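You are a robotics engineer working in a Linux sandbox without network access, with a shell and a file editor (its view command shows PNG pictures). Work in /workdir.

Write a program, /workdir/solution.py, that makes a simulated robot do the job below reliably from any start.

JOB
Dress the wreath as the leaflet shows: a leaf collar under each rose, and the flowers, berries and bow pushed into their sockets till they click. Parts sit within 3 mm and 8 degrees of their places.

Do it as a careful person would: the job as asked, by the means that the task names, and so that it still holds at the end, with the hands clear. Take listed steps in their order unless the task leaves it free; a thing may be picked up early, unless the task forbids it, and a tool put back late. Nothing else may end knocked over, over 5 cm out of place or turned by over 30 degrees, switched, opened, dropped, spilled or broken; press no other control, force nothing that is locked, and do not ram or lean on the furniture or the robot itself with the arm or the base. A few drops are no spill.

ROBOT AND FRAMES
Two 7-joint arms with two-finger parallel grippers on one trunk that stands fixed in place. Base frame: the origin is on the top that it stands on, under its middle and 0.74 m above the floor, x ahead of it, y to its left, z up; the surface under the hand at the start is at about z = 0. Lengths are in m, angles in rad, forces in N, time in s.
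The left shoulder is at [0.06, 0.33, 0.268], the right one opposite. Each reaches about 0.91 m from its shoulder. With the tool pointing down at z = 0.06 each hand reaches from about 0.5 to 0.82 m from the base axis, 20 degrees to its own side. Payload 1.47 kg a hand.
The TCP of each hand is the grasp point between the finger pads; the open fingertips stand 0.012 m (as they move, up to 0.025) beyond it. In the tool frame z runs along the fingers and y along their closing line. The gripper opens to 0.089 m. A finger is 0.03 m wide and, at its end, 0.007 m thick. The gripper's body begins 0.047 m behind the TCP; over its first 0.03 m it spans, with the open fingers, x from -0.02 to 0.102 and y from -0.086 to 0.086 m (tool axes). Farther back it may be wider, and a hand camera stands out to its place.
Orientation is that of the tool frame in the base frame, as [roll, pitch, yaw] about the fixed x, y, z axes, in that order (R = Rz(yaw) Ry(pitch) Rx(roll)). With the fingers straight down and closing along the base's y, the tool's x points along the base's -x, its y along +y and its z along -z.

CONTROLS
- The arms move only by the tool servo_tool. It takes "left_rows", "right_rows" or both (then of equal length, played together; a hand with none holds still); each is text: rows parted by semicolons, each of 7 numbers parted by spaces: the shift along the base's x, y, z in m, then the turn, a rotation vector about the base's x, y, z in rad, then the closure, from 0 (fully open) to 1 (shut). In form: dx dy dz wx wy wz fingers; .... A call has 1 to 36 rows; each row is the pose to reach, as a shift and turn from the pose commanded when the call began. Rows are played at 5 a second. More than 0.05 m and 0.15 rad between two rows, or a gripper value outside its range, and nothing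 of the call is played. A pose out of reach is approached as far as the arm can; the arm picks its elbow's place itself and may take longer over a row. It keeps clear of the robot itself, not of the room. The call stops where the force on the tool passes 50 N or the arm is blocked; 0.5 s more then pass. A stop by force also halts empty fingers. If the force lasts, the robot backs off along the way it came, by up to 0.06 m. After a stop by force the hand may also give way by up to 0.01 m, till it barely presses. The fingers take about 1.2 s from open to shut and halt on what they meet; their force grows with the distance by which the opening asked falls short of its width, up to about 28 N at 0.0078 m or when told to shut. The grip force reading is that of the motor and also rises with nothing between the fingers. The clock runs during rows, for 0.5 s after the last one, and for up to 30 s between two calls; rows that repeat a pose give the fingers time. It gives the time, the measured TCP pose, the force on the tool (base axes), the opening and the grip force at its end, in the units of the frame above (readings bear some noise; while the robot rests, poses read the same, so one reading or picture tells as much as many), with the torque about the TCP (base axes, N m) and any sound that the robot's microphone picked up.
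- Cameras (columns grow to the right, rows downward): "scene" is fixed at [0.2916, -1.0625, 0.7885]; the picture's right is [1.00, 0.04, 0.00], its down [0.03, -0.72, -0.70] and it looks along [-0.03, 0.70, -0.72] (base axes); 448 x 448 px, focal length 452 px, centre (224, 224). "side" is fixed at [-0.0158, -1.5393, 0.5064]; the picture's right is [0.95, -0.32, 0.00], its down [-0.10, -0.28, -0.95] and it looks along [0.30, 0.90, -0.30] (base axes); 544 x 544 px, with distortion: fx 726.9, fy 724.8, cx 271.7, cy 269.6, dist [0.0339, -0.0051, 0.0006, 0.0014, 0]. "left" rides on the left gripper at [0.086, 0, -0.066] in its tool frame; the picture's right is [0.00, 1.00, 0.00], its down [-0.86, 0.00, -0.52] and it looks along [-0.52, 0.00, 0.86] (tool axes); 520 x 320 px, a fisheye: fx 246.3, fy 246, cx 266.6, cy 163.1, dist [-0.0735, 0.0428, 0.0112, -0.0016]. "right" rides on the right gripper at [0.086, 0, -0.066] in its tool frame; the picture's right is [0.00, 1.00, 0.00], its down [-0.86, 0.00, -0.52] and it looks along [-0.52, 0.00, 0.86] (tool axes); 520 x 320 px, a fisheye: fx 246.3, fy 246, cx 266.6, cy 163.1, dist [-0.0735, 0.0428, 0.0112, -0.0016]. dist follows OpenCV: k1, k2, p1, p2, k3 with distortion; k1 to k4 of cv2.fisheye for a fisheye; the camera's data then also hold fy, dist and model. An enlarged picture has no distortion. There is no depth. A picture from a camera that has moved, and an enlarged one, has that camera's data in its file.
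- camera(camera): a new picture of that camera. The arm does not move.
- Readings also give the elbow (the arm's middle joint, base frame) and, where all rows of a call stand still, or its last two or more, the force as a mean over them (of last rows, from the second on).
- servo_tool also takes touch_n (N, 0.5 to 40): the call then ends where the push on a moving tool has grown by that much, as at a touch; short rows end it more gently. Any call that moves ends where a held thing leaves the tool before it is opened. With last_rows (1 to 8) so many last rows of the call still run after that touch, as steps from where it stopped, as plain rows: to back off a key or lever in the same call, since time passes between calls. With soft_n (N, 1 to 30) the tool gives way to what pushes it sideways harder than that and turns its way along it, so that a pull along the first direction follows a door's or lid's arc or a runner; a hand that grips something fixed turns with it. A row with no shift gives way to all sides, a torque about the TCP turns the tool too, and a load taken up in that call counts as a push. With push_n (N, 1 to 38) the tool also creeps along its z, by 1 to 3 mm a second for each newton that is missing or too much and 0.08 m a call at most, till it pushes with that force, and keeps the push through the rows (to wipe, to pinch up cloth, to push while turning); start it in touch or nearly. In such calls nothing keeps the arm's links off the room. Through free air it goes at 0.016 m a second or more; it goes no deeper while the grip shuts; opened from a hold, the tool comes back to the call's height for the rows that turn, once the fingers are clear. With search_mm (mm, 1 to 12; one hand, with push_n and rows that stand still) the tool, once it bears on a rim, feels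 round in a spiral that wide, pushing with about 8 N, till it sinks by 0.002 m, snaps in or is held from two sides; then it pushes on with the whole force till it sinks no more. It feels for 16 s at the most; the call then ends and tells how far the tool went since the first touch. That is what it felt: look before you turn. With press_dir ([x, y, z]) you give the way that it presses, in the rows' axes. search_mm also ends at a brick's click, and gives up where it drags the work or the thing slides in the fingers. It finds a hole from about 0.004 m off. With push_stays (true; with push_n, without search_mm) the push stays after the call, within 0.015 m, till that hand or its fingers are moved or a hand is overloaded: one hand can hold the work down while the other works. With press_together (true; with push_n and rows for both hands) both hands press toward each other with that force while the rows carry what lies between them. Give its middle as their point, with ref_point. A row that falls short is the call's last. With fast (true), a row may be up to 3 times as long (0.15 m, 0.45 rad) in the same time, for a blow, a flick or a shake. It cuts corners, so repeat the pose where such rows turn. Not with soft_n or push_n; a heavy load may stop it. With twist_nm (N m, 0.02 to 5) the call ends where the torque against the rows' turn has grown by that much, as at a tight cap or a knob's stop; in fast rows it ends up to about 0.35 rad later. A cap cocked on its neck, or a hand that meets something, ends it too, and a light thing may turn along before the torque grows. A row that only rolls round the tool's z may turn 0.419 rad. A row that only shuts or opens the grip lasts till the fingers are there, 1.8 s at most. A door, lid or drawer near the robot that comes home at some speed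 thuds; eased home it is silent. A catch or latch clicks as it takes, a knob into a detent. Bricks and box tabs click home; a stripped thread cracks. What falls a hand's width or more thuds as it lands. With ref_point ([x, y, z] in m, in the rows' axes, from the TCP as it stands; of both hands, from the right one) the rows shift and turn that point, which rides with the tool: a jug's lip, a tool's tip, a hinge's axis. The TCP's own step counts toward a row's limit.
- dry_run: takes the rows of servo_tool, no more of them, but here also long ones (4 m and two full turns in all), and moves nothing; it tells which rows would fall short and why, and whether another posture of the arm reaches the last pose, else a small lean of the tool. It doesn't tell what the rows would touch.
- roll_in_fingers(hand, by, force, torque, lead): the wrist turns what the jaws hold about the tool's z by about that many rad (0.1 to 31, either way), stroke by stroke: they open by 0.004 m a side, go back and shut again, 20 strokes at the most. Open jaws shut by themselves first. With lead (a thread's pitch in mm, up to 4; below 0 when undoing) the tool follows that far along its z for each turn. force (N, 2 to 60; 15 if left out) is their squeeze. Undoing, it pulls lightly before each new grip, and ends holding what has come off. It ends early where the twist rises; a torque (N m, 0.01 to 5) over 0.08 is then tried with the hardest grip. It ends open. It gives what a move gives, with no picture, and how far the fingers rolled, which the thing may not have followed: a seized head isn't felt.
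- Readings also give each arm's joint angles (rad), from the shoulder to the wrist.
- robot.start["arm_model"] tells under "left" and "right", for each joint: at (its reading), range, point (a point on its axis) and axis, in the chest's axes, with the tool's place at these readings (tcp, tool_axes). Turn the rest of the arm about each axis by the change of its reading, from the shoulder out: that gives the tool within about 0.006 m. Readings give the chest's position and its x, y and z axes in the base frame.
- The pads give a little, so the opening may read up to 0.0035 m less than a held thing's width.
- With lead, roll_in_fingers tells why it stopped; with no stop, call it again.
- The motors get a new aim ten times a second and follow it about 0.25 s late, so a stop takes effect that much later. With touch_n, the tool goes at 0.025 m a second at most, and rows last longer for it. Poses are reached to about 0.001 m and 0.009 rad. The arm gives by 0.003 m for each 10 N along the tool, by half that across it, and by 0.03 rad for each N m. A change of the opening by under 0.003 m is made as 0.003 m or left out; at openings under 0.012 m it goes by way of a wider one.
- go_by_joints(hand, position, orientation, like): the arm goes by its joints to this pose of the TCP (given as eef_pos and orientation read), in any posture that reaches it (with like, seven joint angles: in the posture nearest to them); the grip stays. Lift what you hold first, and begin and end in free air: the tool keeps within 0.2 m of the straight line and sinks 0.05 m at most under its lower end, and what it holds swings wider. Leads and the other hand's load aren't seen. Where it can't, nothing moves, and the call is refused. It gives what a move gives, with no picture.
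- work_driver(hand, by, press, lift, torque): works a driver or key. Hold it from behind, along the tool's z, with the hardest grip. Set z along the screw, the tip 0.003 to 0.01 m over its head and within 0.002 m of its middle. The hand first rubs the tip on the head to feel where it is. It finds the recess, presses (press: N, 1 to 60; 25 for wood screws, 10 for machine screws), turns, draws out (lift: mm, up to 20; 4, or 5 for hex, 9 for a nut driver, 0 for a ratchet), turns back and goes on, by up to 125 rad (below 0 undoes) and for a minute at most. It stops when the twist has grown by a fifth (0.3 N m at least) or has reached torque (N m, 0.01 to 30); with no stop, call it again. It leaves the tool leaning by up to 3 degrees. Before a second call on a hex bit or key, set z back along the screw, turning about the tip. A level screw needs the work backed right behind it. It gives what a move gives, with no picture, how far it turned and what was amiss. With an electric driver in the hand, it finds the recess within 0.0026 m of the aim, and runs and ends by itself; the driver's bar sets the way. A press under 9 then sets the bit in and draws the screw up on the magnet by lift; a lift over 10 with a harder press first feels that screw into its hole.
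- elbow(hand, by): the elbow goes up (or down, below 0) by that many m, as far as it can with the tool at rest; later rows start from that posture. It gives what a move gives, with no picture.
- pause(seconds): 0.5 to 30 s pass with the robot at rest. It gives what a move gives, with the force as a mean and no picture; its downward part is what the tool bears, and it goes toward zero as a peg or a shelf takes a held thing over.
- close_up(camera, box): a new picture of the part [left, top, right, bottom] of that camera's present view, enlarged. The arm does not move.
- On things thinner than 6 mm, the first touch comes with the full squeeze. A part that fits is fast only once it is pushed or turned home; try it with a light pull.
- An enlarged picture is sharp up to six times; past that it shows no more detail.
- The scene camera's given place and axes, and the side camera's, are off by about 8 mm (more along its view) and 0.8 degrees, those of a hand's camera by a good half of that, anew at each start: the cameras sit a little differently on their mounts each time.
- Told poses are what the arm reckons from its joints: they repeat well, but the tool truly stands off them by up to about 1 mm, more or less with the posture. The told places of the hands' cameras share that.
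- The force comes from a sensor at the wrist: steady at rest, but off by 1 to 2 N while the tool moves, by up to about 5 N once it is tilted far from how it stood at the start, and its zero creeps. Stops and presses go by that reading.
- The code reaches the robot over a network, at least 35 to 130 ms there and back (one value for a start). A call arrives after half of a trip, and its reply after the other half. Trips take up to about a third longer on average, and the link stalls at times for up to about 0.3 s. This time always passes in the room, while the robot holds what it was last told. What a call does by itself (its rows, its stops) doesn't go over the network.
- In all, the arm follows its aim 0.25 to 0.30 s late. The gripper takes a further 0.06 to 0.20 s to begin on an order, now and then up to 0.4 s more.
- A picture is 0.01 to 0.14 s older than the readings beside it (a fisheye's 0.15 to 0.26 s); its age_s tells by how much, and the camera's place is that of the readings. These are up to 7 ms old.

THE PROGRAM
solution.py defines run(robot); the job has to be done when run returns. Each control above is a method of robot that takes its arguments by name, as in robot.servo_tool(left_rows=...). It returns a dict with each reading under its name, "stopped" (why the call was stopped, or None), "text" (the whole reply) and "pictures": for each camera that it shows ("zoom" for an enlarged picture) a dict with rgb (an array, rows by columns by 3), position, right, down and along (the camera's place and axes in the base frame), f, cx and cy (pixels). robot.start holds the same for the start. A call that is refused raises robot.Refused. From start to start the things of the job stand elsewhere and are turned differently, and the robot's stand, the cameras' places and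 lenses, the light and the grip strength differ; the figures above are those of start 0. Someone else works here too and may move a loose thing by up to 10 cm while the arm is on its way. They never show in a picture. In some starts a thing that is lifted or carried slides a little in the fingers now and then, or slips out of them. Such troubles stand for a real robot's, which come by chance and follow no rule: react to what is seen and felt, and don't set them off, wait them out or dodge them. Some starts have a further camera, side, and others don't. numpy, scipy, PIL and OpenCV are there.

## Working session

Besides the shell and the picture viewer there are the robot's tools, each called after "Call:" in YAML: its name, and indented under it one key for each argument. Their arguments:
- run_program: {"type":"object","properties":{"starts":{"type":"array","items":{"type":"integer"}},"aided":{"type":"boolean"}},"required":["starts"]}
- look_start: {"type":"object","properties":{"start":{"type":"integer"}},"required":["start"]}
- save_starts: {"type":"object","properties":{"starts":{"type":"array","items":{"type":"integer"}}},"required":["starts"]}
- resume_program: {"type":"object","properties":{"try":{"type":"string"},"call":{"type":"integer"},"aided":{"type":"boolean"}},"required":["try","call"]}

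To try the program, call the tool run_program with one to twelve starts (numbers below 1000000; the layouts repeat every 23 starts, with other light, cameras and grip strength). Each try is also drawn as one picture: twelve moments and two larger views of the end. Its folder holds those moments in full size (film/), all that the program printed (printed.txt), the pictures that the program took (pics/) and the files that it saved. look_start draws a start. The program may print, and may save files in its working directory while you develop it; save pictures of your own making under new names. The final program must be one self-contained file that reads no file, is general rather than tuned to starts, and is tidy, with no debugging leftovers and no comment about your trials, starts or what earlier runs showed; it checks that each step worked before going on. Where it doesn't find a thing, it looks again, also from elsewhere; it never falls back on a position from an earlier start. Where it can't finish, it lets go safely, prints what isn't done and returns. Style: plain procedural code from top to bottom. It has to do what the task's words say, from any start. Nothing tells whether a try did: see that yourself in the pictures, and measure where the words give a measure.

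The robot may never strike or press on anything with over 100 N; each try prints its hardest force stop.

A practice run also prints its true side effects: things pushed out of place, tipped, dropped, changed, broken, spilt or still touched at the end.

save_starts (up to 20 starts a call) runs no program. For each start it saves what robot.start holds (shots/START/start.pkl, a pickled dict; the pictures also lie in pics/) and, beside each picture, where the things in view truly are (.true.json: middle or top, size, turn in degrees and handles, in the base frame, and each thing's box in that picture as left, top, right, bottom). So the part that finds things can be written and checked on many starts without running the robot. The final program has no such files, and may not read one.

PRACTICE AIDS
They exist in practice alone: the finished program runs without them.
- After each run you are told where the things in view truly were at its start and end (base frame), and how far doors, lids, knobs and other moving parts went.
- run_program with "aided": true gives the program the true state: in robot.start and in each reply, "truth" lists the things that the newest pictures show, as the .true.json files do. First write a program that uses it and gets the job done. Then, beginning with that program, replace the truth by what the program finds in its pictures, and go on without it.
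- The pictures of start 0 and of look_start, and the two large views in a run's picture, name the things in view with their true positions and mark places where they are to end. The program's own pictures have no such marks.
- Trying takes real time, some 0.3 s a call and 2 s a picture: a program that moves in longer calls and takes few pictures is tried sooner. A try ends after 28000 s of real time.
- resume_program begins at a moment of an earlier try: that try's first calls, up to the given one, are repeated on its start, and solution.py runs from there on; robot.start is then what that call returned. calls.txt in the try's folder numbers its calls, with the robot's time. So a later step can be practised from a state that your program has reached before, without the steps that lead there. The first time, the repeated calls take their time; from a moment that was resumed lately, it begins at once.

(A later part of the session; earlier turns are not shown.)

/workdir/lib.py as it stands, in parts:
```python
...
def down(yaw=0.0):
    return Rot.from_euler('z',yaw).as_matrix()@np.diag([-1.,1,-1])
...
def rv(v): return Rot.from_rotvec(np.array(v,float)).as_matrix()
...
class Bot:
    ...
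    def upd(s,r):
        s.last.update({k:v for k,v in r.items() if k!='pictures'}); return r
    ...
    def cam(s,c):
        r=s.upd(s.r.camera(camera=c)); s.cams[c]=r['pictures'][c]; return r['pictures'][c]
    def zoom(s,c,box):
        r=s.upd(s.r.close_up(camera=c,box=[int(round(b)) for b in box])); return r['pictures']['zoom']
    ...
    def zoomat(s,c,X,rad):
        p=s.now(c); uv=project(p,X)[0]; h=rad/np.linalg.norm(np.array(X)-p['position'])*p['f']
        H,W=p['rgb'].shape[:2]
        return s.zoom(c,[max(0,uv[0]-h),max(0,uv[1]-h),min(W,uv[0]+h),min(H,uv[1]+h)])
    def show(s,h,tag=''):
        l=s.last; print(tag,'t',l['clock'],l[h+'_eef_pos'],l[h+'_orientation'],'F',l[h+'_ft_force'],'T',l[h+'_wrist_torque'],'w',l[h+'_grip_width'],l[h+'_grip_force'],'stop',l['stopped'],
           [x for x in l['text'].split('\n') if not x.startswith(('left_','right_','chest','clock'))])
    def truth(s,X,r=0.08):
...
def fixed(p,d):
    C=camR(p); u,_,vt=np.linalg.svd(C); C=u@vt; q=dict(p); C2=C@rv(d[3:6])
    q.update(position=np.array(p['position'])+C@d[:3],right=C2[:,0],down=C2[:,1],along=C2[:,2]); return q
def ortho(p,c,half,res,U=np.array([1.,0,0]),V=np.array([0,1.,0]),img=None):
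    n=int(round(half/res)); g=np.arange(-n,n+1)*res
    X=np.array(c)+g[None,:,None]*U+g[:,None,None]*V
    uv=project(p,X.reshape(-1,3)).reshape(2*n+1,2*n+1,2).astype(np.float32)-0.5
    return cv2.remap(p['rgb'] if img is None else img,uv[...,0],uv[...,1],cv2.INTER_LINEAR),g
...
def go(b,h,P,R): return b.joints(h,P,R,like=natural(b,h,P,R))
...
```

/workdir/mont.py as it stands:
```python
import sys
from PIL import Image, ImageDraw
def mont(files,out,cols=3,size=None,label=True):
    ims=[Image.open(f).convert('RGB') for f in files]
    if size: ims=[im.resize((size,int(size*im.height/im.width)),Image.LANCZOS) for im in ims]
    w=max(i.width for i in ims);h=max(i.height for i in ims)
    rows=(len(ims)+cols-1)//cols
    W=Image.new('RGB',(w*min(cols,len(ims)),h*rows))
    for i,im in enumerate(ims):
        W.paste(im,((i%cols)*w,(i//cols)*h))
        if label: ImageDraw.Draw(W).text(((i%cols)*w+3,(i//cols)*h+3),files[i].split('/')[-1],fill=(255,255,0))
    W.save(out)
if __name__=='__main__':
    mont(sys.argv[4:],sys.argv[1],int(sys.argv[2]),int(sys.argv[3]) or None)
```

```bash
cd /workdir && sed -i "s/if not x.startswith(('left_','right_','chest','clock'))/if not x.startswith(('left','right','chest','clock','stopped'))/" lib.py; sed 's/"right joints allow[^"]*"//; s/stopped in row[^[]*\[.*//' runs/006_start0/printed.txt | head -52 | cut -c1-200; python3 mont.py v/m.png 5 330 $(ls runs/006_start0/pics/*zoom.png | grep -v xxx | awk 'NR%7!=1 && NR%7!=6')
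```

```text
 t 7.7 [0.3996, 0.0138, 0.2329] [-3.136, 0.875, 1.576] F [-0.2, 1.6, 0.0] T [-0.16, -0.01, 0.02] w 0.0888 0.0 stop None []
[[ 1.      0.      0.    ]
 [ 0.     -0.1542 -0.9881]
 [ 0.      0.9881 -0.1542]]
down t 13.9 [0.4018, -0.6499, 0.0483] [-3.136, 0.0, -0.007] F [-0.2, 0.1, 0.1] T [-0.01, -0.03, 0.01] w 0.0668 0.1 stop None []
grip t 15.8 [0.402, -0.6508, 0.0487] [-3.136, 0.0, -0.007] F [-0.1, 0.0, 0.1] T [0.01, -0.01, 0.01] w 0.0484 26.6 stop None []
[('pink rose', [0.403, -0.651, 0.032], 120.0, 0)]
[('pink rose', [0.403, -0.651, 0.032], 120.0, 0)]
lift t 17.1 [0.4022, -0.6501, 0.1484] [-3.136, 0.0, -0.007] F [-0.2, -0.1, -0.1] T [0.01, -0.03, 0.01] w 0.0484 27.1 stop None []
[('pink rose', [0.401, -0.08, 0.183], 121.0, 0)]
[('pink rose', [0.4, -0.08, 0.184], 31.0, 0)]
touch t 31.0 [0.3668, -0.3649, 0.0826] [-3.136, -0.005, -2.848] F [-0.6, -0.2, 0.1] T [-0.01, 0.0, 0.0] w 0.0484 27.4 stop 
[('pink rose', [0.366, -0.365, 0.066], -42.0, 0)]
push t 32.7 [0.3662, -0.3648, 0.0806] [-3.136, -0.004, -2.848] F [0.1, 0.1, 0.2] T [-0.01, 0.01, 0.0] w 0.0484 27.6 stop None []
push t 34.3 [0.3662, -0.3651, 0.0795] [-3.136, -0.004, -2.848] F [-0.1, 0.2, 0.3] T [-0.02, -0.01, 0.01] w 0.0484 27.0 stop None []
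push t 35.9 [0.3663, -0.3651, 0.0773] [-3.136, -0.004, -2.848] F [-0.1, 0.0, 0.0] T [0.0, -0.02, 0.01] w 0.0484 26.9 stop None []
push t 37.6 [0.3663, -0.365, 0.0755] [-3.136, -0.004, -2.848] F [0.1, 0.0, 0.0] T [0.01, 0.01, 0.01] w 0.0484 27.1 stop None []
push t 39.2 [0.3663, -0.3651, 0.0732] [-3.136, -0.004, -2.848] F [0.3, -0.1, 0.1] T [0.01, 0.03, 0.01] w 0.0484 27.2 stop None []
push t 40.8 [0.3668, -0.3651, 0.0719] [-3.138, -0.004, -2.848] F [0.3, 0.0, 2.4] T [0.01, -0.01, 0.01] w 0.0484 27.7 stop None []
push t 42.4 [0.3665, -0.3653, 0.0708] [-3.14, -0.003, -2.848] F [-1.8, 0.1, 6.6] T [0.02, 0.03, 0.01] w 0.0484 27.6 stop None [, 'heard: snap']
push t 44.0 [0.3666, -0.3653, 0.0708] [-3.14, -0.002, -2.848] F [-4.7, 0.5, 11.6] T [0.03, 0.02, 0.01] w 0.0484 27.8 stop None []
open t 46.2 [0.3664, -0.3652, 0.0708] [-3.14, -0.002, -2.85] F [0.0, 0.1, 0.2] T [-0.01, 0.0, 0.02] w 0.0668 0.1 stop None []
[('pink rose', [0.366, -0.365, 0.054], -42.0, 0)]
down t 53.2 [0.3082, -0.5759, 0.0481] [3.139, 0.004, -1.564] F [-0.6, -0.1, 0.9] T [0.02, 0.0, 0.01] w 0.0668 0.1 stop None []
grip t 55.0 [0.3051, -0.5763, 0.0483] [3.129, 0.005, -1.565] F [-6.2, -1.1, 2.9] T [-0.04, 0.07, 0.14] w 0.0388 28.4 stop None []
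[('berry pick', [0.305, -0.576, 0.031], -81.0, 3)]
[('berry pick', [0.305, -0.576, 0.031], -81.0, 3)]
lift t 56.4 [0.3076, -0.5755, 0.149] [3.14, 0.0, -1.566] F [0.2, -0.4, 0.2] T [0.07, 0.02, 0.01] w 0.0388 27.6 stop None []
[('berry pick', [0.4, -0.08, 0.183], 9.0, 4)]
[('berry pick', [0.4, -0.079, 0.183], -81.0, 4)]
touch t 69.0 [0.4588, -0.24, 0.0857] [3.14, -0.002, -1.569] F [-0.1, 0.1, 0.5] T [-0.02, 0.01, 0.01] w 0.0388 27.8 stop 
[('berry pick', [0.459, -0.239, 0.069], -81.0, 4)]
push t 70.8 [0.4589, -0.2401, 0.0857] [3.138, -0.002, -1.569] F [-2.3, -0.4, 5.1] T [-0.03, 0.07, 0.02] w 0.0388 27.8 stop None []
push t 72.5 [0.459, -0.2401, 0.0857] [3.138, -0.002, -1.569] F [-4.3, -1.0, 9.7] T [-0.03, 0.17, 0.02] w 0.0388 28.1 stop None []
push t 74.1 [0.4591, -0.2402, 0.0856] [3.136, -0.002, -1.569] F [-6.4, -1.5, 14.0] T [-0.05, 0.25, 0.02] w 0.0388 28.0 stop None []
push t 75.7 [0.4598, -0.24, 0.0853] [3.14, -0.002, -1.569] F [-5.9, -2.0, 16.9] T [-0.01, 0.2, 0.02] w 0.0384 27.9 stop None []
push t 77.3 [0.4607, -0.2402, 0.0846] [-3.141, -0.002, -1.569] F [-5.7, -2.0, 17.8] T [-0.03, 0.21, 0.02] w 0.038 27.7 stop None []
push t 79.0 [0.4612, -0.2401, 0.0841] [-3.14, -0.002, -1.569] F [-6.6, -2.5, 22.2] T [-0.05, 0.25, 0.02] w 0.038 27.9 stop None []
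open t 81.4 [0.4609, -0.2399, 0.0839] [3.14, -0.002, -1.569] F [0.3, 0.2, 0.4] T [-0.03, 0.04, 0.01] w 0.0664 0.2 stop None []
[('berry pick', [0.46, -0.241, 0.054], -74.0, 0)]
down t 90.1 [0.2047, -0.4548, 0.0471] [3.14, -0.003, 0.0] F [-0.1, 0.3, 0.4] T [-0.03, -0.02, 0.01] w 0.0664 0.0 stop None []
grip t 92.6 [0.2045, -0.4546, 0.0474] [3.138, -0.002, -0.002] F [0.0, 0.1, 0.7] T [-0.03, 0.0, 0.01] w 0.0396 26.8 stop None []
[('yellow mum', [0.206, -0.454, 0.029], -77.0, 1)]
[('yellow mum', [0.206, -0.454, 0.029], -77.0, 1)]
lift t 93.9 [0.2051, -0.4538, 0.1469] [3.138, 0.0, -0.002] F [0.0, -0.1, 0.4] T [0.02, -0.01, 0.0] w 0.0396 27.2 stop None []
[('yellow mum', [0.4, -0.078, 0.181], -77.0, 1)]
[('yellow mum', [0.4, -0.08, 0.181], -167.0, 1)]
touch t 108.9 [0.4137, -0.3394, 0.084] [-3.138, -0.003, -2.423] F [-0.1, 0.1, 0.3] T [0.0, -0.03, 0.0] w 0.0396 27.8 stop 
[('yellow mum', [0.413, -0.34, 0.066], 145.0, 1)]
push t 110.6 [0.4144, -0.339, 0.0818] [-3.138, -0.003, -2.423] F [0.4, 0.1, 0.3] T [0.03, 0.0, 0.0] w 0.0396 26.7 stop None []
push t 112.3 [0.4144, -0.339, 0.08] [-3.138, -0.003, -2.423] F [-0.1, -0.2, 0.1] T [0.04, -0.04, 0.01] w 0.0396 27.0 stop None []
push t 114.0 [0.4136, -0.3389, 0.0779] [-3.138, -0.001, -2.423] F [0.9, -0.2, 0.5] T [0.07, -0.04, 0.01] w 0.0396 26.8 stop None []
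```

View /workdir/v/m.png

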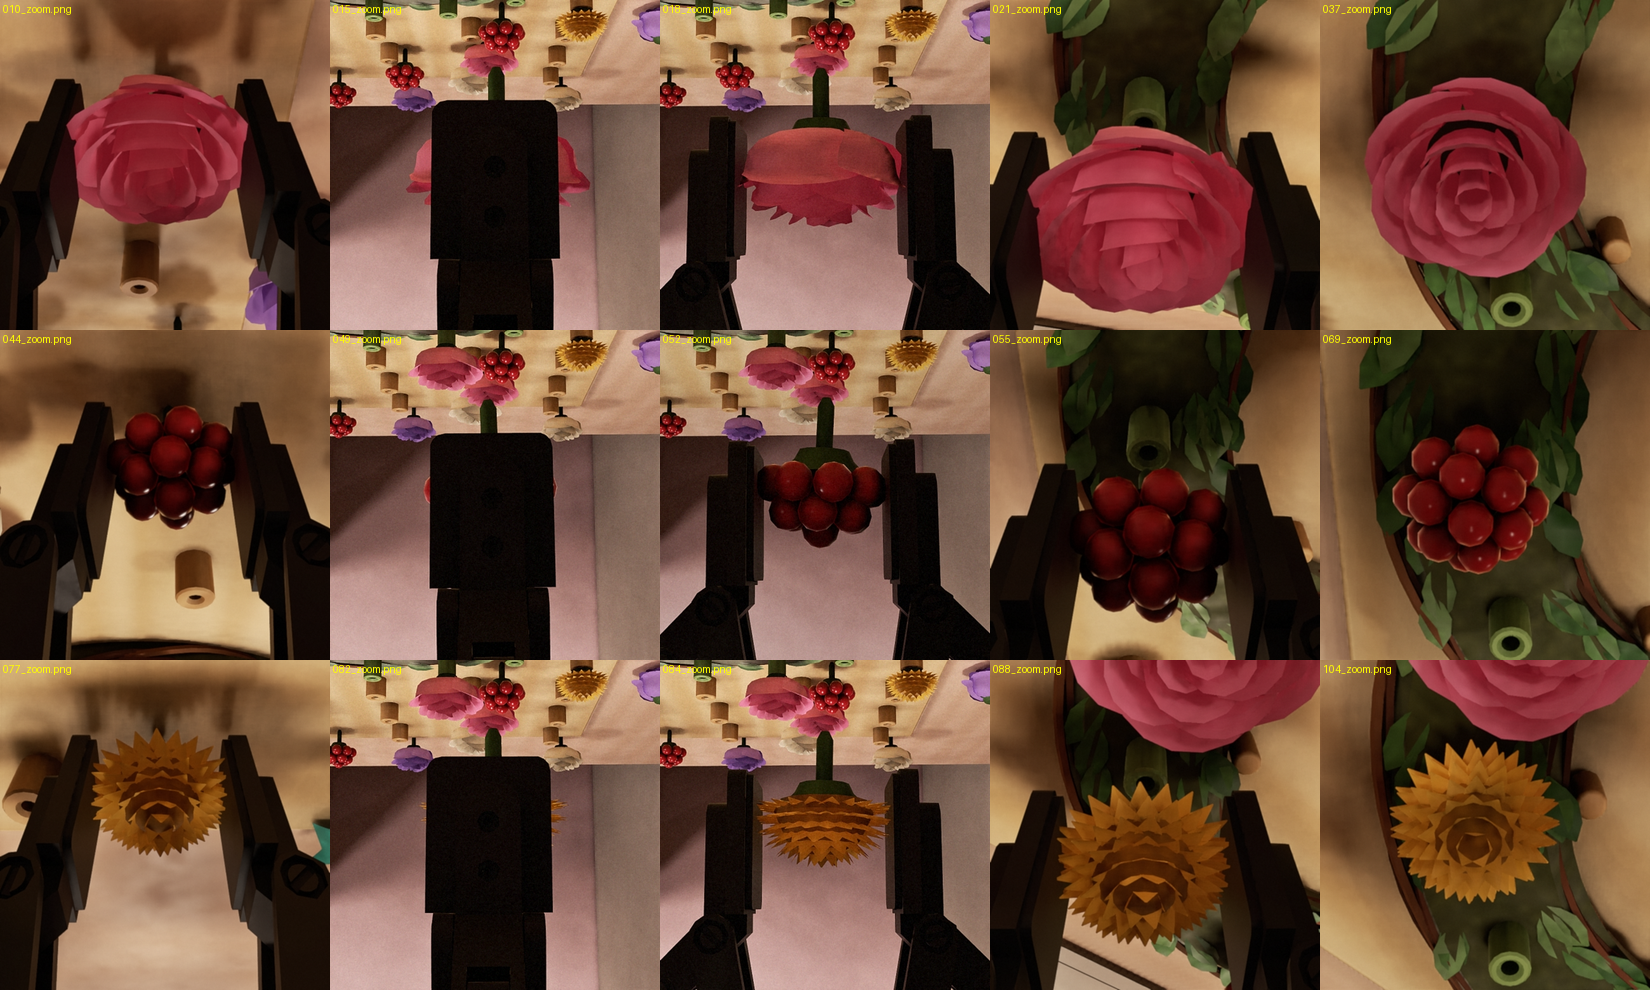

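```bash
cd /workdir && python3 - <<'E'
from lib import *
V=pickle.load(open('runs/006_start0/views.pkl','rb'))
x=np.load('cal_left.npy'); o=[]
for name,(P,R),p in V[1::2]:
    im,g=ortho(fixed(p,x[:6]),P+[0.002,0,-.018],.03,.0001,V=np.array([0,0,-1.]))
    im=np.clip((im/255.)**.6*255,0,255).astype(np.uint8).copy()
    for k in range(0,601,50):
        cv2.line(im,(k,0),(k,600),(0,255,255) if k%100==0 else (90,160,160),1); cv2.line(im,(0,k),(600,k),(0,255,255) if k%100==0 else (90,160,160),1)
    o.append(im)
cv2.imwrite('v/m.png',np.hstack(o)[...,::-1])
E
```

```text
(no output)
```

View /workdir/v/m.png

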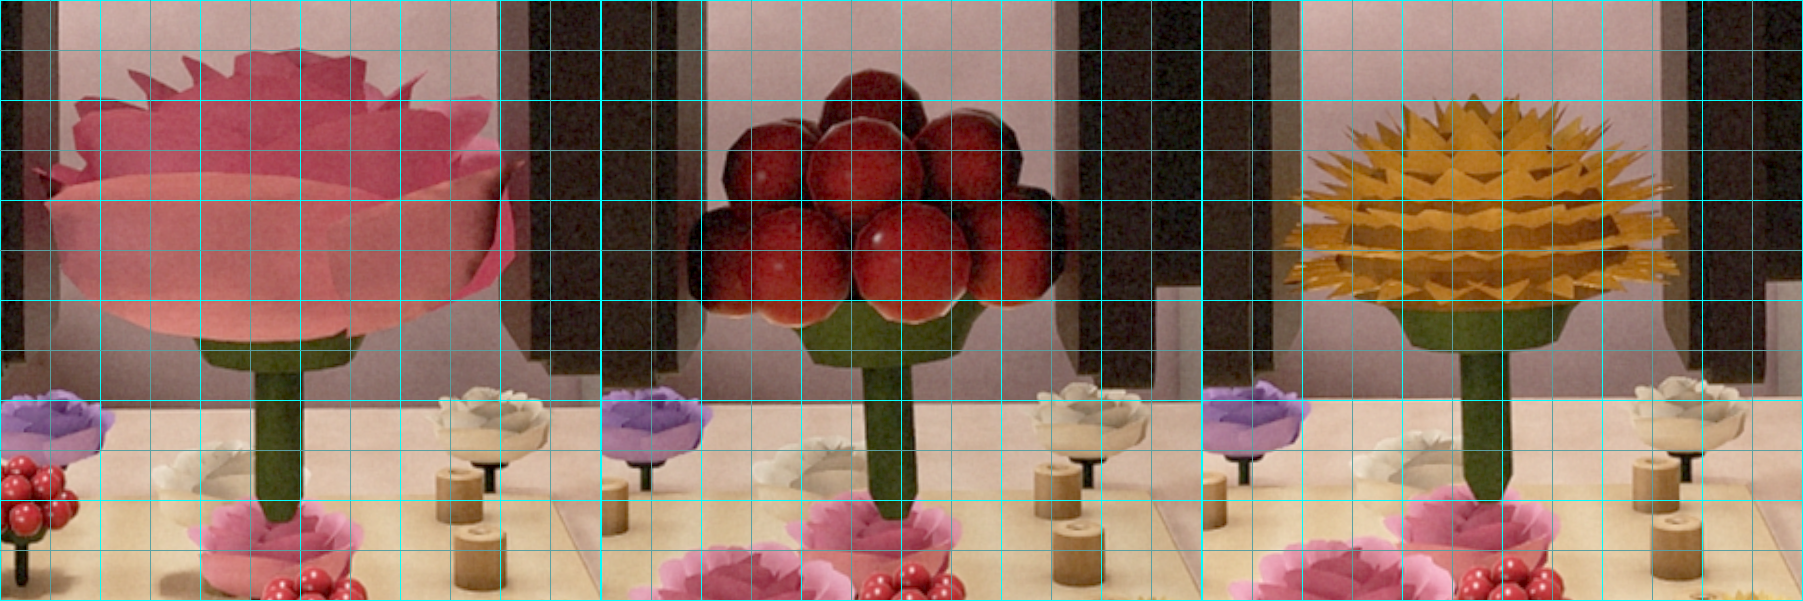

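```bash
cd /workdir
cat >> lib.py <<'E'
def find_wreath(pics):
    res=.005; c=np.array([.35,-.15,.03]); num=0; 
    k=np.arange(-36,37)*res; rr=np.hypot(*np.meshgrid(k,k))
    K=((rr>.10)&(rr<.15)).astype(np.float32); K=K/K.sum(); K2=(rr<.08).astype(np.float32); K-=K2/K2.sum()
    best=0
    for p in pics:
        f=p['rgb'].astype(np.float32)+6
        m=(f[...,1]>.9*f[...,0])&(f[...,1]>1.2*f[...,2])
        o,g=ortho(p,c,.6,res,img=m.astype(np.float32)); best=np.maximum(best,o)
    s=cv2.filter2D(best,-1,K); _,mx,_,(i,j)=cv2.minMaxLoc(s)
    return c[:2]+[g[i],g[j]],mx
E
python3 - <<'E'
import sys; sys.path.insert(0,'/workdir')
from lib import *
for s in range(23):
    d=pickle.load(open(f'/workdir/shots/{s}/start.pkl','rb'))
    print(s,*find_wreath([d['pictures']['scene']]),*find_wreath([d['pictures'][c] for c in('left','right')]), 'side' in d['pictures'],d['chest position'],d['arm_model']['left']['point'][0],d['pictures']['left']['f'])
E
```

```text
0 [ 0.33  -0.265] 0.8956292867660522 [ 0.33  -0.245] 0.9320458769798279 True [0.0002, 0.0002, 0.268] [0.06, 0.33, 0.0] 246.3
1 [ 0.405 -0.21 ] 0.5234798192977905 [ 0.385 -0.185] 0.5044282674789429 True [0.0, 0.0001, 0.2682] [0.06, 0.33, 0.0] 246.3
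2 [ 0.33  -0.235] 0.9158469438552856 [ 0.335 -0.235] 0.5141592025756836 True [-0.0, -0.0001, 0.268] [0.06, 0.33, 0.0] 246.3
3 [ 0.33 -0.22] 0.8942128419876099 [ 0.32 -0.25] 0.8944966197013855 True [-0.0001, 0.0002, 0.2679] [0.06, 0.33, 0.0] 246.3
4 [ 0.345 -0.215] 0.34685060381889343 [0.355 0.04 ] 0.33257240056991577 True [0.0001, 0.0002, 0.2681] [0.06, 0.33, 0.0] 246.3
5 [ 0.34  -0.275] 0.8066891431808472 [ 0.15  -0.395] 0.31119096279144287 True [0.0, 0.0001, 0.268] [0.06, 0.33, 0.0] 246.3
6 [ 0.325 -0.225] 0.5562084913253784 [ 0.335 -0.25 ] 0.5146142244338989 True [0.0002, 0.0, 0.268] [0.06, 0.33, 0.0] 246.3
7 [ 0.32 -0.23] 0.7118976712226868 [ 0.31 -0.24] 0.39411577582359314 True [-0.0, -0.0002, 0.2679] [0.06, 0.33, 0.0] 246.3
8 [ 0.32  -0.245] 0.3509088456630707 [ 0.33  -0.245] 0.45336365699768066 True [-0.0, -0.0001, 0.2679] [0.06, 0.33, 0.0] 246.3
9 [ 0.32  -0.235] 0.5042293667793274 [0.355 0.095] 0.38083964586257935 True [0.0001, -0.0, 0.2683] [0.06, 0.33, 0.0] 246.3
10 [ 0.24  -0.275] 0.35617324709892273 [ 0.505 -0.06 ] 0.46988680958747864 True [-0.0001, -0.0002, 0.2681] [0.06, 0.33, 0.0] 246.3
11 [ 0.345 -0.225] 0.898663341999054 [0.25  0.115] 0.3529081344604492 True [0.0001, 0.0, 0.268] [0.06, 0.33, 0.0] 246.3
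12 [ 0.335 -0.265] 0.8353425860404968 [ 0.325 -0.215] 0.5246277451515198 True [0.0, 0.0001, 0.2681] [0.06, 0.33, 0.0] 246.3
13 [ 0.13 -0.08] 0.33775752782821655 [ 0.345 -0.235] 0.33490097522735596 True [-0.0, 0.0002, 0.268] [0.06, 0.33, 0.0] 246.3
14 [0.395 0.015] 0.2962073087692261 [0.39 0.03] 0.36123308539390564 True [-0.0001, -0.0, 0.2681] [0.06, 0.33, 0.0] 246.3
15 [ 0.315 -0.235] 0.33984771370887756 [ 0.345 -0.235] 0.33425793051719666 True [0.0001, -0.0001, 0.268] [0.06, 0.33, 0.0] 246.3
16 [ 0.335 -0.245] 0.7574609518051147 [ 0.33  -0.225] 0.6190561056137085 True [-0.0001, 0.0002, 0.2681] [0.06, 0.33, 0.0] 246.3
17 [ 0.38  -0.235] 0.8203292489051819 [ 0.395 -0.235] 0.37975767254829407 True [0.0001, -0.0, 0.268] [0.06, 0.33, 0.0] 246.3
18 [ 0.32  -0.225] 0.795326828956604 [ 0.33 -0.25] 0.4372459650039673 True [-0.0001, 0.0001, 0.2681] [0.06, 0.33, 0.0] 246.3
19 [ 0.34  -0.015] 0.39024215936660767 [ 0.33 -0.24] 0.7140412330627441 True [0.0001, 0.0001, 0.268] [0.06, 0.33, 0.0] 246.3
20 [ 0.12 -0.11] 0.2590596079826355 [ 0.315 -0.25 ] 0.5184804201126099 True [-0.0, -0.0001, 0.268] [0.06, 0.33, 0.0] 246.3
21 [ 0.355 -0.22 ] 0.7890309691429138 [ 0.93 -0.08] 0.348235160112381 True [0.0, 0.0001, 0.2681] [0.06, 0.33, 0.0] 246.3
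22 [ 0.325 -0.26 ] 0.745058000087738 [ 0.325 -0.245] 0.7548614144325256 True [0.0001, 0.0001, 0.2679] [0.06, 0.33, 0.0] 246.3
```

```bash
cd /workdir && cat >> lib.py <<'E'
def chroma(rgb):
    f=np.log(cv2.GaussianBlur(rgb.astype(np.float32),(0,0),.7)+8)
    return np.dstack([f[...,1]-f[...,0],f[...,2]-f[...,1],f.mean(2)])
def find_wreath(pics):
    res=.005; c=np.array([.35,-.15,.03])
    k=np.arange(-36,37)*res; rr=np.hypot(*np.meshgrid(k,k))
    K=((rr>.10)&(rr<.15)).astype(np.float32); K=K/K.sum(); K2=(rr<.08).astype(np.float32); K-=K2/K2.sum()
    best=0
    for p in pics:
        f=chroma(p['rgb']); o,g=ortho(p,c,.25,res,img=f); ok=o[...,2]>np.log(70); ref=np.median(o[ok],0); f=f-ref
        m=(f[...,0]>.12)&(f[...,1]<.1)&(f[...,2]<-.2)&(p['rgb'][...,1]>20)
        o,g=ortho(p,c,.6,res,img=m.astype(np.float32)); best=np.maximum(best,o)
    s=cv2.filter2D(best,-1,K); _,mx,_,(i,j)=cv2.minMaxLoc(s)
    return c[:2]+[g[i],g[j]],round(mx,2)
E
python3 - <<'E'
import sys; sys.path.insert(0,'/workdir')
from lib import *
for s in range(23):
    d=pickle.load(open(f'/workdir/shots/{s}/start.pkl','rb'))
    print(s,*find_wreath([d['pictures']['scene']]),*find_wreath([d['pictures'][c] for c in('left','right')]),end=' | ')
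E
cat > solution.py <<'E'
import sys; sys.path.insert(0,'/workdir')
from lib import *
def run(robot):
    b=Bot(robot); out={'truth':robot.start.get('truth'),'cal':[],'over':[],'tiles':[]}
    c,_=find_wreath([robot.start['pictures']['scene']]); c=np.r_[c,.046]; out['c']=c
    def settle(): b.upd(robot.pause(seconds=.5))
    def cal(h,az):
        for yaw,tilt,d in [(0,0,.2),(120,0,.2),(-120,0,.2),(0,25,.17)]:
            R=down(np.radians(yaw+az))@rv([0,np.radians(tilt),0]); P=c-R[:,2]*d*(tilt==0)+(tilt>0)*np.array([0,0,d])
            try: go(b,h,P,R)
            except robot.Refused as e: print('refused',h,yaw,tilt); continue
            settle(); out['cal'].append((h,b.zoom(h,[110,0,420,310])))
    go(b,'right',[.2,-.62,.3],down(2))
    cal('left',115)
    go(b,'left',[.25,.40,.33],down(np.pi))
    cal('right',195)
    for F,azs,tiles in[(c+[0.02,-.33,-.02],(0,100,220),[(-.09,.07),(.09,.07),(-.09,-.07),(.09,-.07)]),(c+[0,.33,-.02],(-20,-110),[(-.1,0),(.1,0)])]:
        for az in azs:
            a=np.radians(az); u=np.array([np.cos(a),np.sin(a),0])
            try: go(b,'right',F+u*.1+[0,0,.24],down(a+np.pi))
            except robot.Refused as e: print('refused',az); continue
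            settle(); out['over'].append(b.cam('right'))
            for t in tiles:
                try: out['tiles'].append(b.zoomat('right',F+[*t,0],.11))
                except robot.Refused as e: print('refused',e)
    pickle.dump(out,open('views.pkl','wb'))
E
```

```text
0 [ 0.33  -0.265] 0.48 [ 0.335 -0.235] 0.55 | 1 [ 0.405 -0.205] 0.42 [ 0.38 -0.19] 0.66 | 2 [ 0.33  -0.235] 0.75 [ 0.33 -0.24] 0.73 | 3 [ 0.33 -0.22] 0.85 [ 0.325 -0.25 ] 0.86 | 4 [ 0.35  -0.215] 0.56 [ 0.335 -0.235] 0.49 | 5 [ 0.34  -0.275] 0.44 [ 0.335 -0.245] 0.39 | 6 [ 0.335 -0.235] 0.27 [ 0.34 -0.24] 0.35 | 7 [ 0.32 -0.24] 0.19 [ 0.325 -0.245] 0.56 | 8 [ 0.325 -0.25 ] 0.74 [ 0.33  -0.245] 0.71 | 9 [ 0.325 -0.24 ] 0.5 [ 0.335 -0.24 ] 0.52 | 10 [ 0.33 -0.26] 0.26 [ 0.33 -0.24] 0.42 | 11 [ 0.345 -0.225] 0.85 [ 0.335 -0.24 ] 0.9 | 12 [ 0.335 -0.26 ] 0.41 [ 0.335 -0.235] 0.24 | 13 [ 0.325 -0.25 ] 0.39 [ 0.34 -0.25] 0.39 | 14 [ 0.335 -0.255] 0.71 [ 0.34 -0.24] 0.58 | 15 [ 0.33  -0.255] 0.23 [ 0.34  -0.235] 0.38 | 16 [ 0.34 -0.25] 0.18 [ 0.335 -0.23 ] 0.26 | 17 [ 0.38  -0.235] 0.83 [ 0.385 -0.235] 0.95 | 18 [ 0.325 -0.225] 0.42 [ 0.325 -0.24 ] 0.31 | 19 [ 0.325 -0.24 ] 0.52 [ 0.33 -0.24] 0.76 | 20 [ 0.315 -0.26 ] 0.72 [ 0.335 -0.245] 0.64 | 21 [ 0.36 -0.22] 0.68 [ 0.335 -0.235] 0.9 | 22 [ 0.325 -0.26 ] 0.64 [ 0.33 -0.24] 0.72 | 
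```

Call:
run_program:
  starts: [3]
  aided: true

```text
start 3: the program ran to its end; ended at 70 s after 57 calls; force stops 0; side effects: none; picture: runs/007_start3/film.png
truly, at the start (base frame, m): leaf collar middle [0.189, 0.018, 0.016], turned -113.0 degrees; leaf collar middle [0.138, 0.191, 0.013], turned 118.0 degrees; leaf collar middle [0.365, 0.04, 0.016], turned 73.0 degrees; leaf collar middle [0.33, 0.152, 0.016], turned -39.0 degrees; leaf collar middle [0.509, 0.048, 0.015], turned -102.0 degrees; leaf collar middle [0.509, 0.198, 0.015], turned 88.0 degrees; yellow mum middle [0.19, -0.07, 0.031], turned -90.0 degrees; purple rose middle [0.383, -0.446, 0.032], turned -78.0 degrees; berry pick middle [0.237, -0.558, 0.029], turned -113.0 degrees; pink rose middle [0.509, -0.566, 0.023], turned -125.0 degrees; yellow mum middle [0.47, -0.07, 0.031], turned -90.0 degrees; cream rose middle [0.472, -0.687, 0.032], turned -84.0 degrees; berry pick middle [0.329, -0.482, 0.03], turned 105.0 degrees; cream rose middle [0.392, -0.532, 0.025], turned 54.0 degrees; yellow mum middle [0.223, -0.447, 0.029], turned 152.0 degrees; pink rose middle [0.213, -0.662, 0.032], turned 175.0 degrees
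truly, at the end (base frame, m): leaf collar middle [0.189, 0.018, 0.016], turned -113.0 degrees; leaf collar middle [0.138, 0.191, 0.013], turned 118.0 degrees; leaf collar middle [0.365, 0.04, 0.016], turned 73.0 degrees; leaf collar middle [0.33, 0.152, 0.016], turned -39.0 degrees; leaf collar middle [0.509, 0.048, 0.015], turned -102.0 degrees; leaf collar middle [0.509, 0.198, 0.015], turned 88.0 degrees; yellow mum middle [0.19, -0.07, 0.031], turned -90.0 degrees; purple rose middle [0.383, -0.446, 0.032], turned -78.0 degrees; berry pick middle [0.237, -0.558, 0.029], turned -113.0 degrees; pink rose middle [0.509, -0.566, 0.023], turned -125.0 degrees; yellow mum middle [0.47, -0.07, 0.031], turned -90.0 degrees; cream rose middle [0.472, -0.687, 0.032], turned -84.0 degrees; berry pick middle [0.329, -0.482, 0.03], turned 105.0 degrees; cream rose middle [0.392, -0.532, 0.025], turned 54.0 degrees; yellow mum middle [0.223, -0.447, 0.029], turned 152.0 degrees; pink rose middle [0.213, -0.662, 0.032], turned 175.0 degrees
```

```bash
cd /workdir; python3 - <<'E'
from lib import *
V=pickle.load(open('runs/007_start3/views.pkl','rb'))
o=[cv2.resize(p['rgb'],(400,400),interpolation=cv2.INTER_AREA) for p in V['tiles'][:8]]
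f=[np.pad(p['rgb'],((0,0),(6,7),(0,0))) for p in V['over'][:3]]
cv2.imwrite('v/m.png',np.vstack([np.hstack(o[:4]),np.hstack(o[4:8]),np.pad(np.hstack(f),((0,0),(0,1),(0,0)))])[...,::-1])
E
```

```text
(no output)
```

View /workdir/v/m.png

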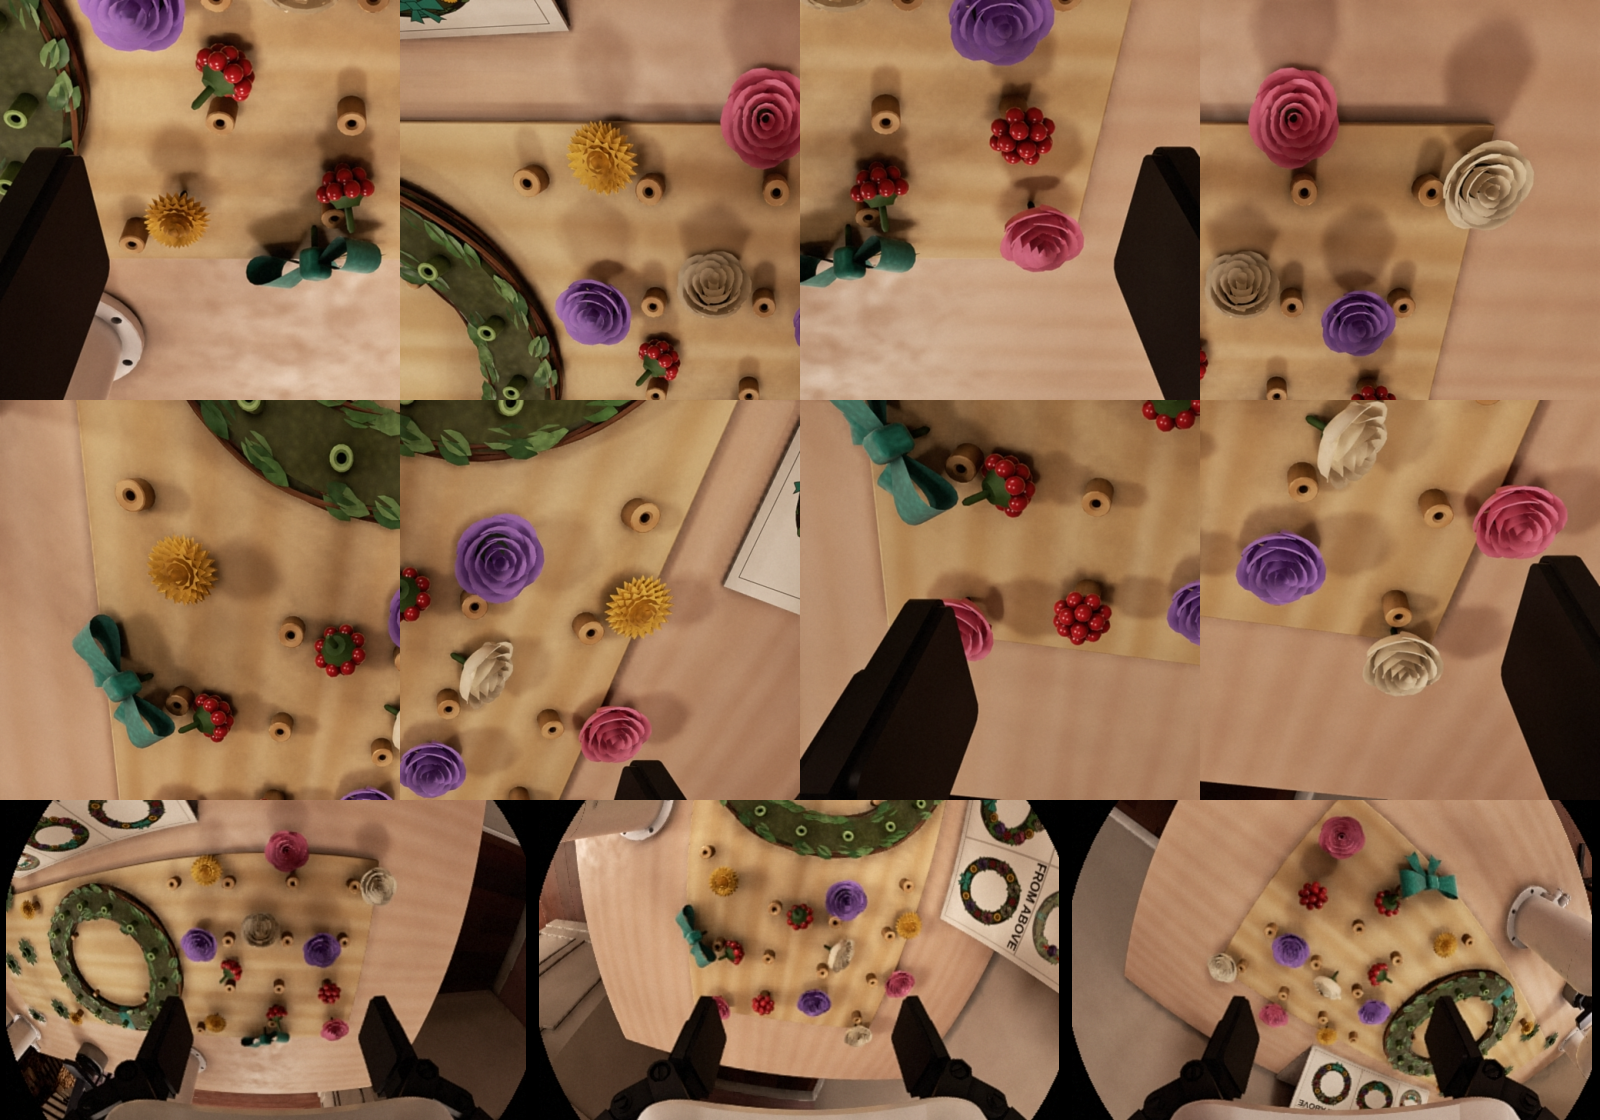

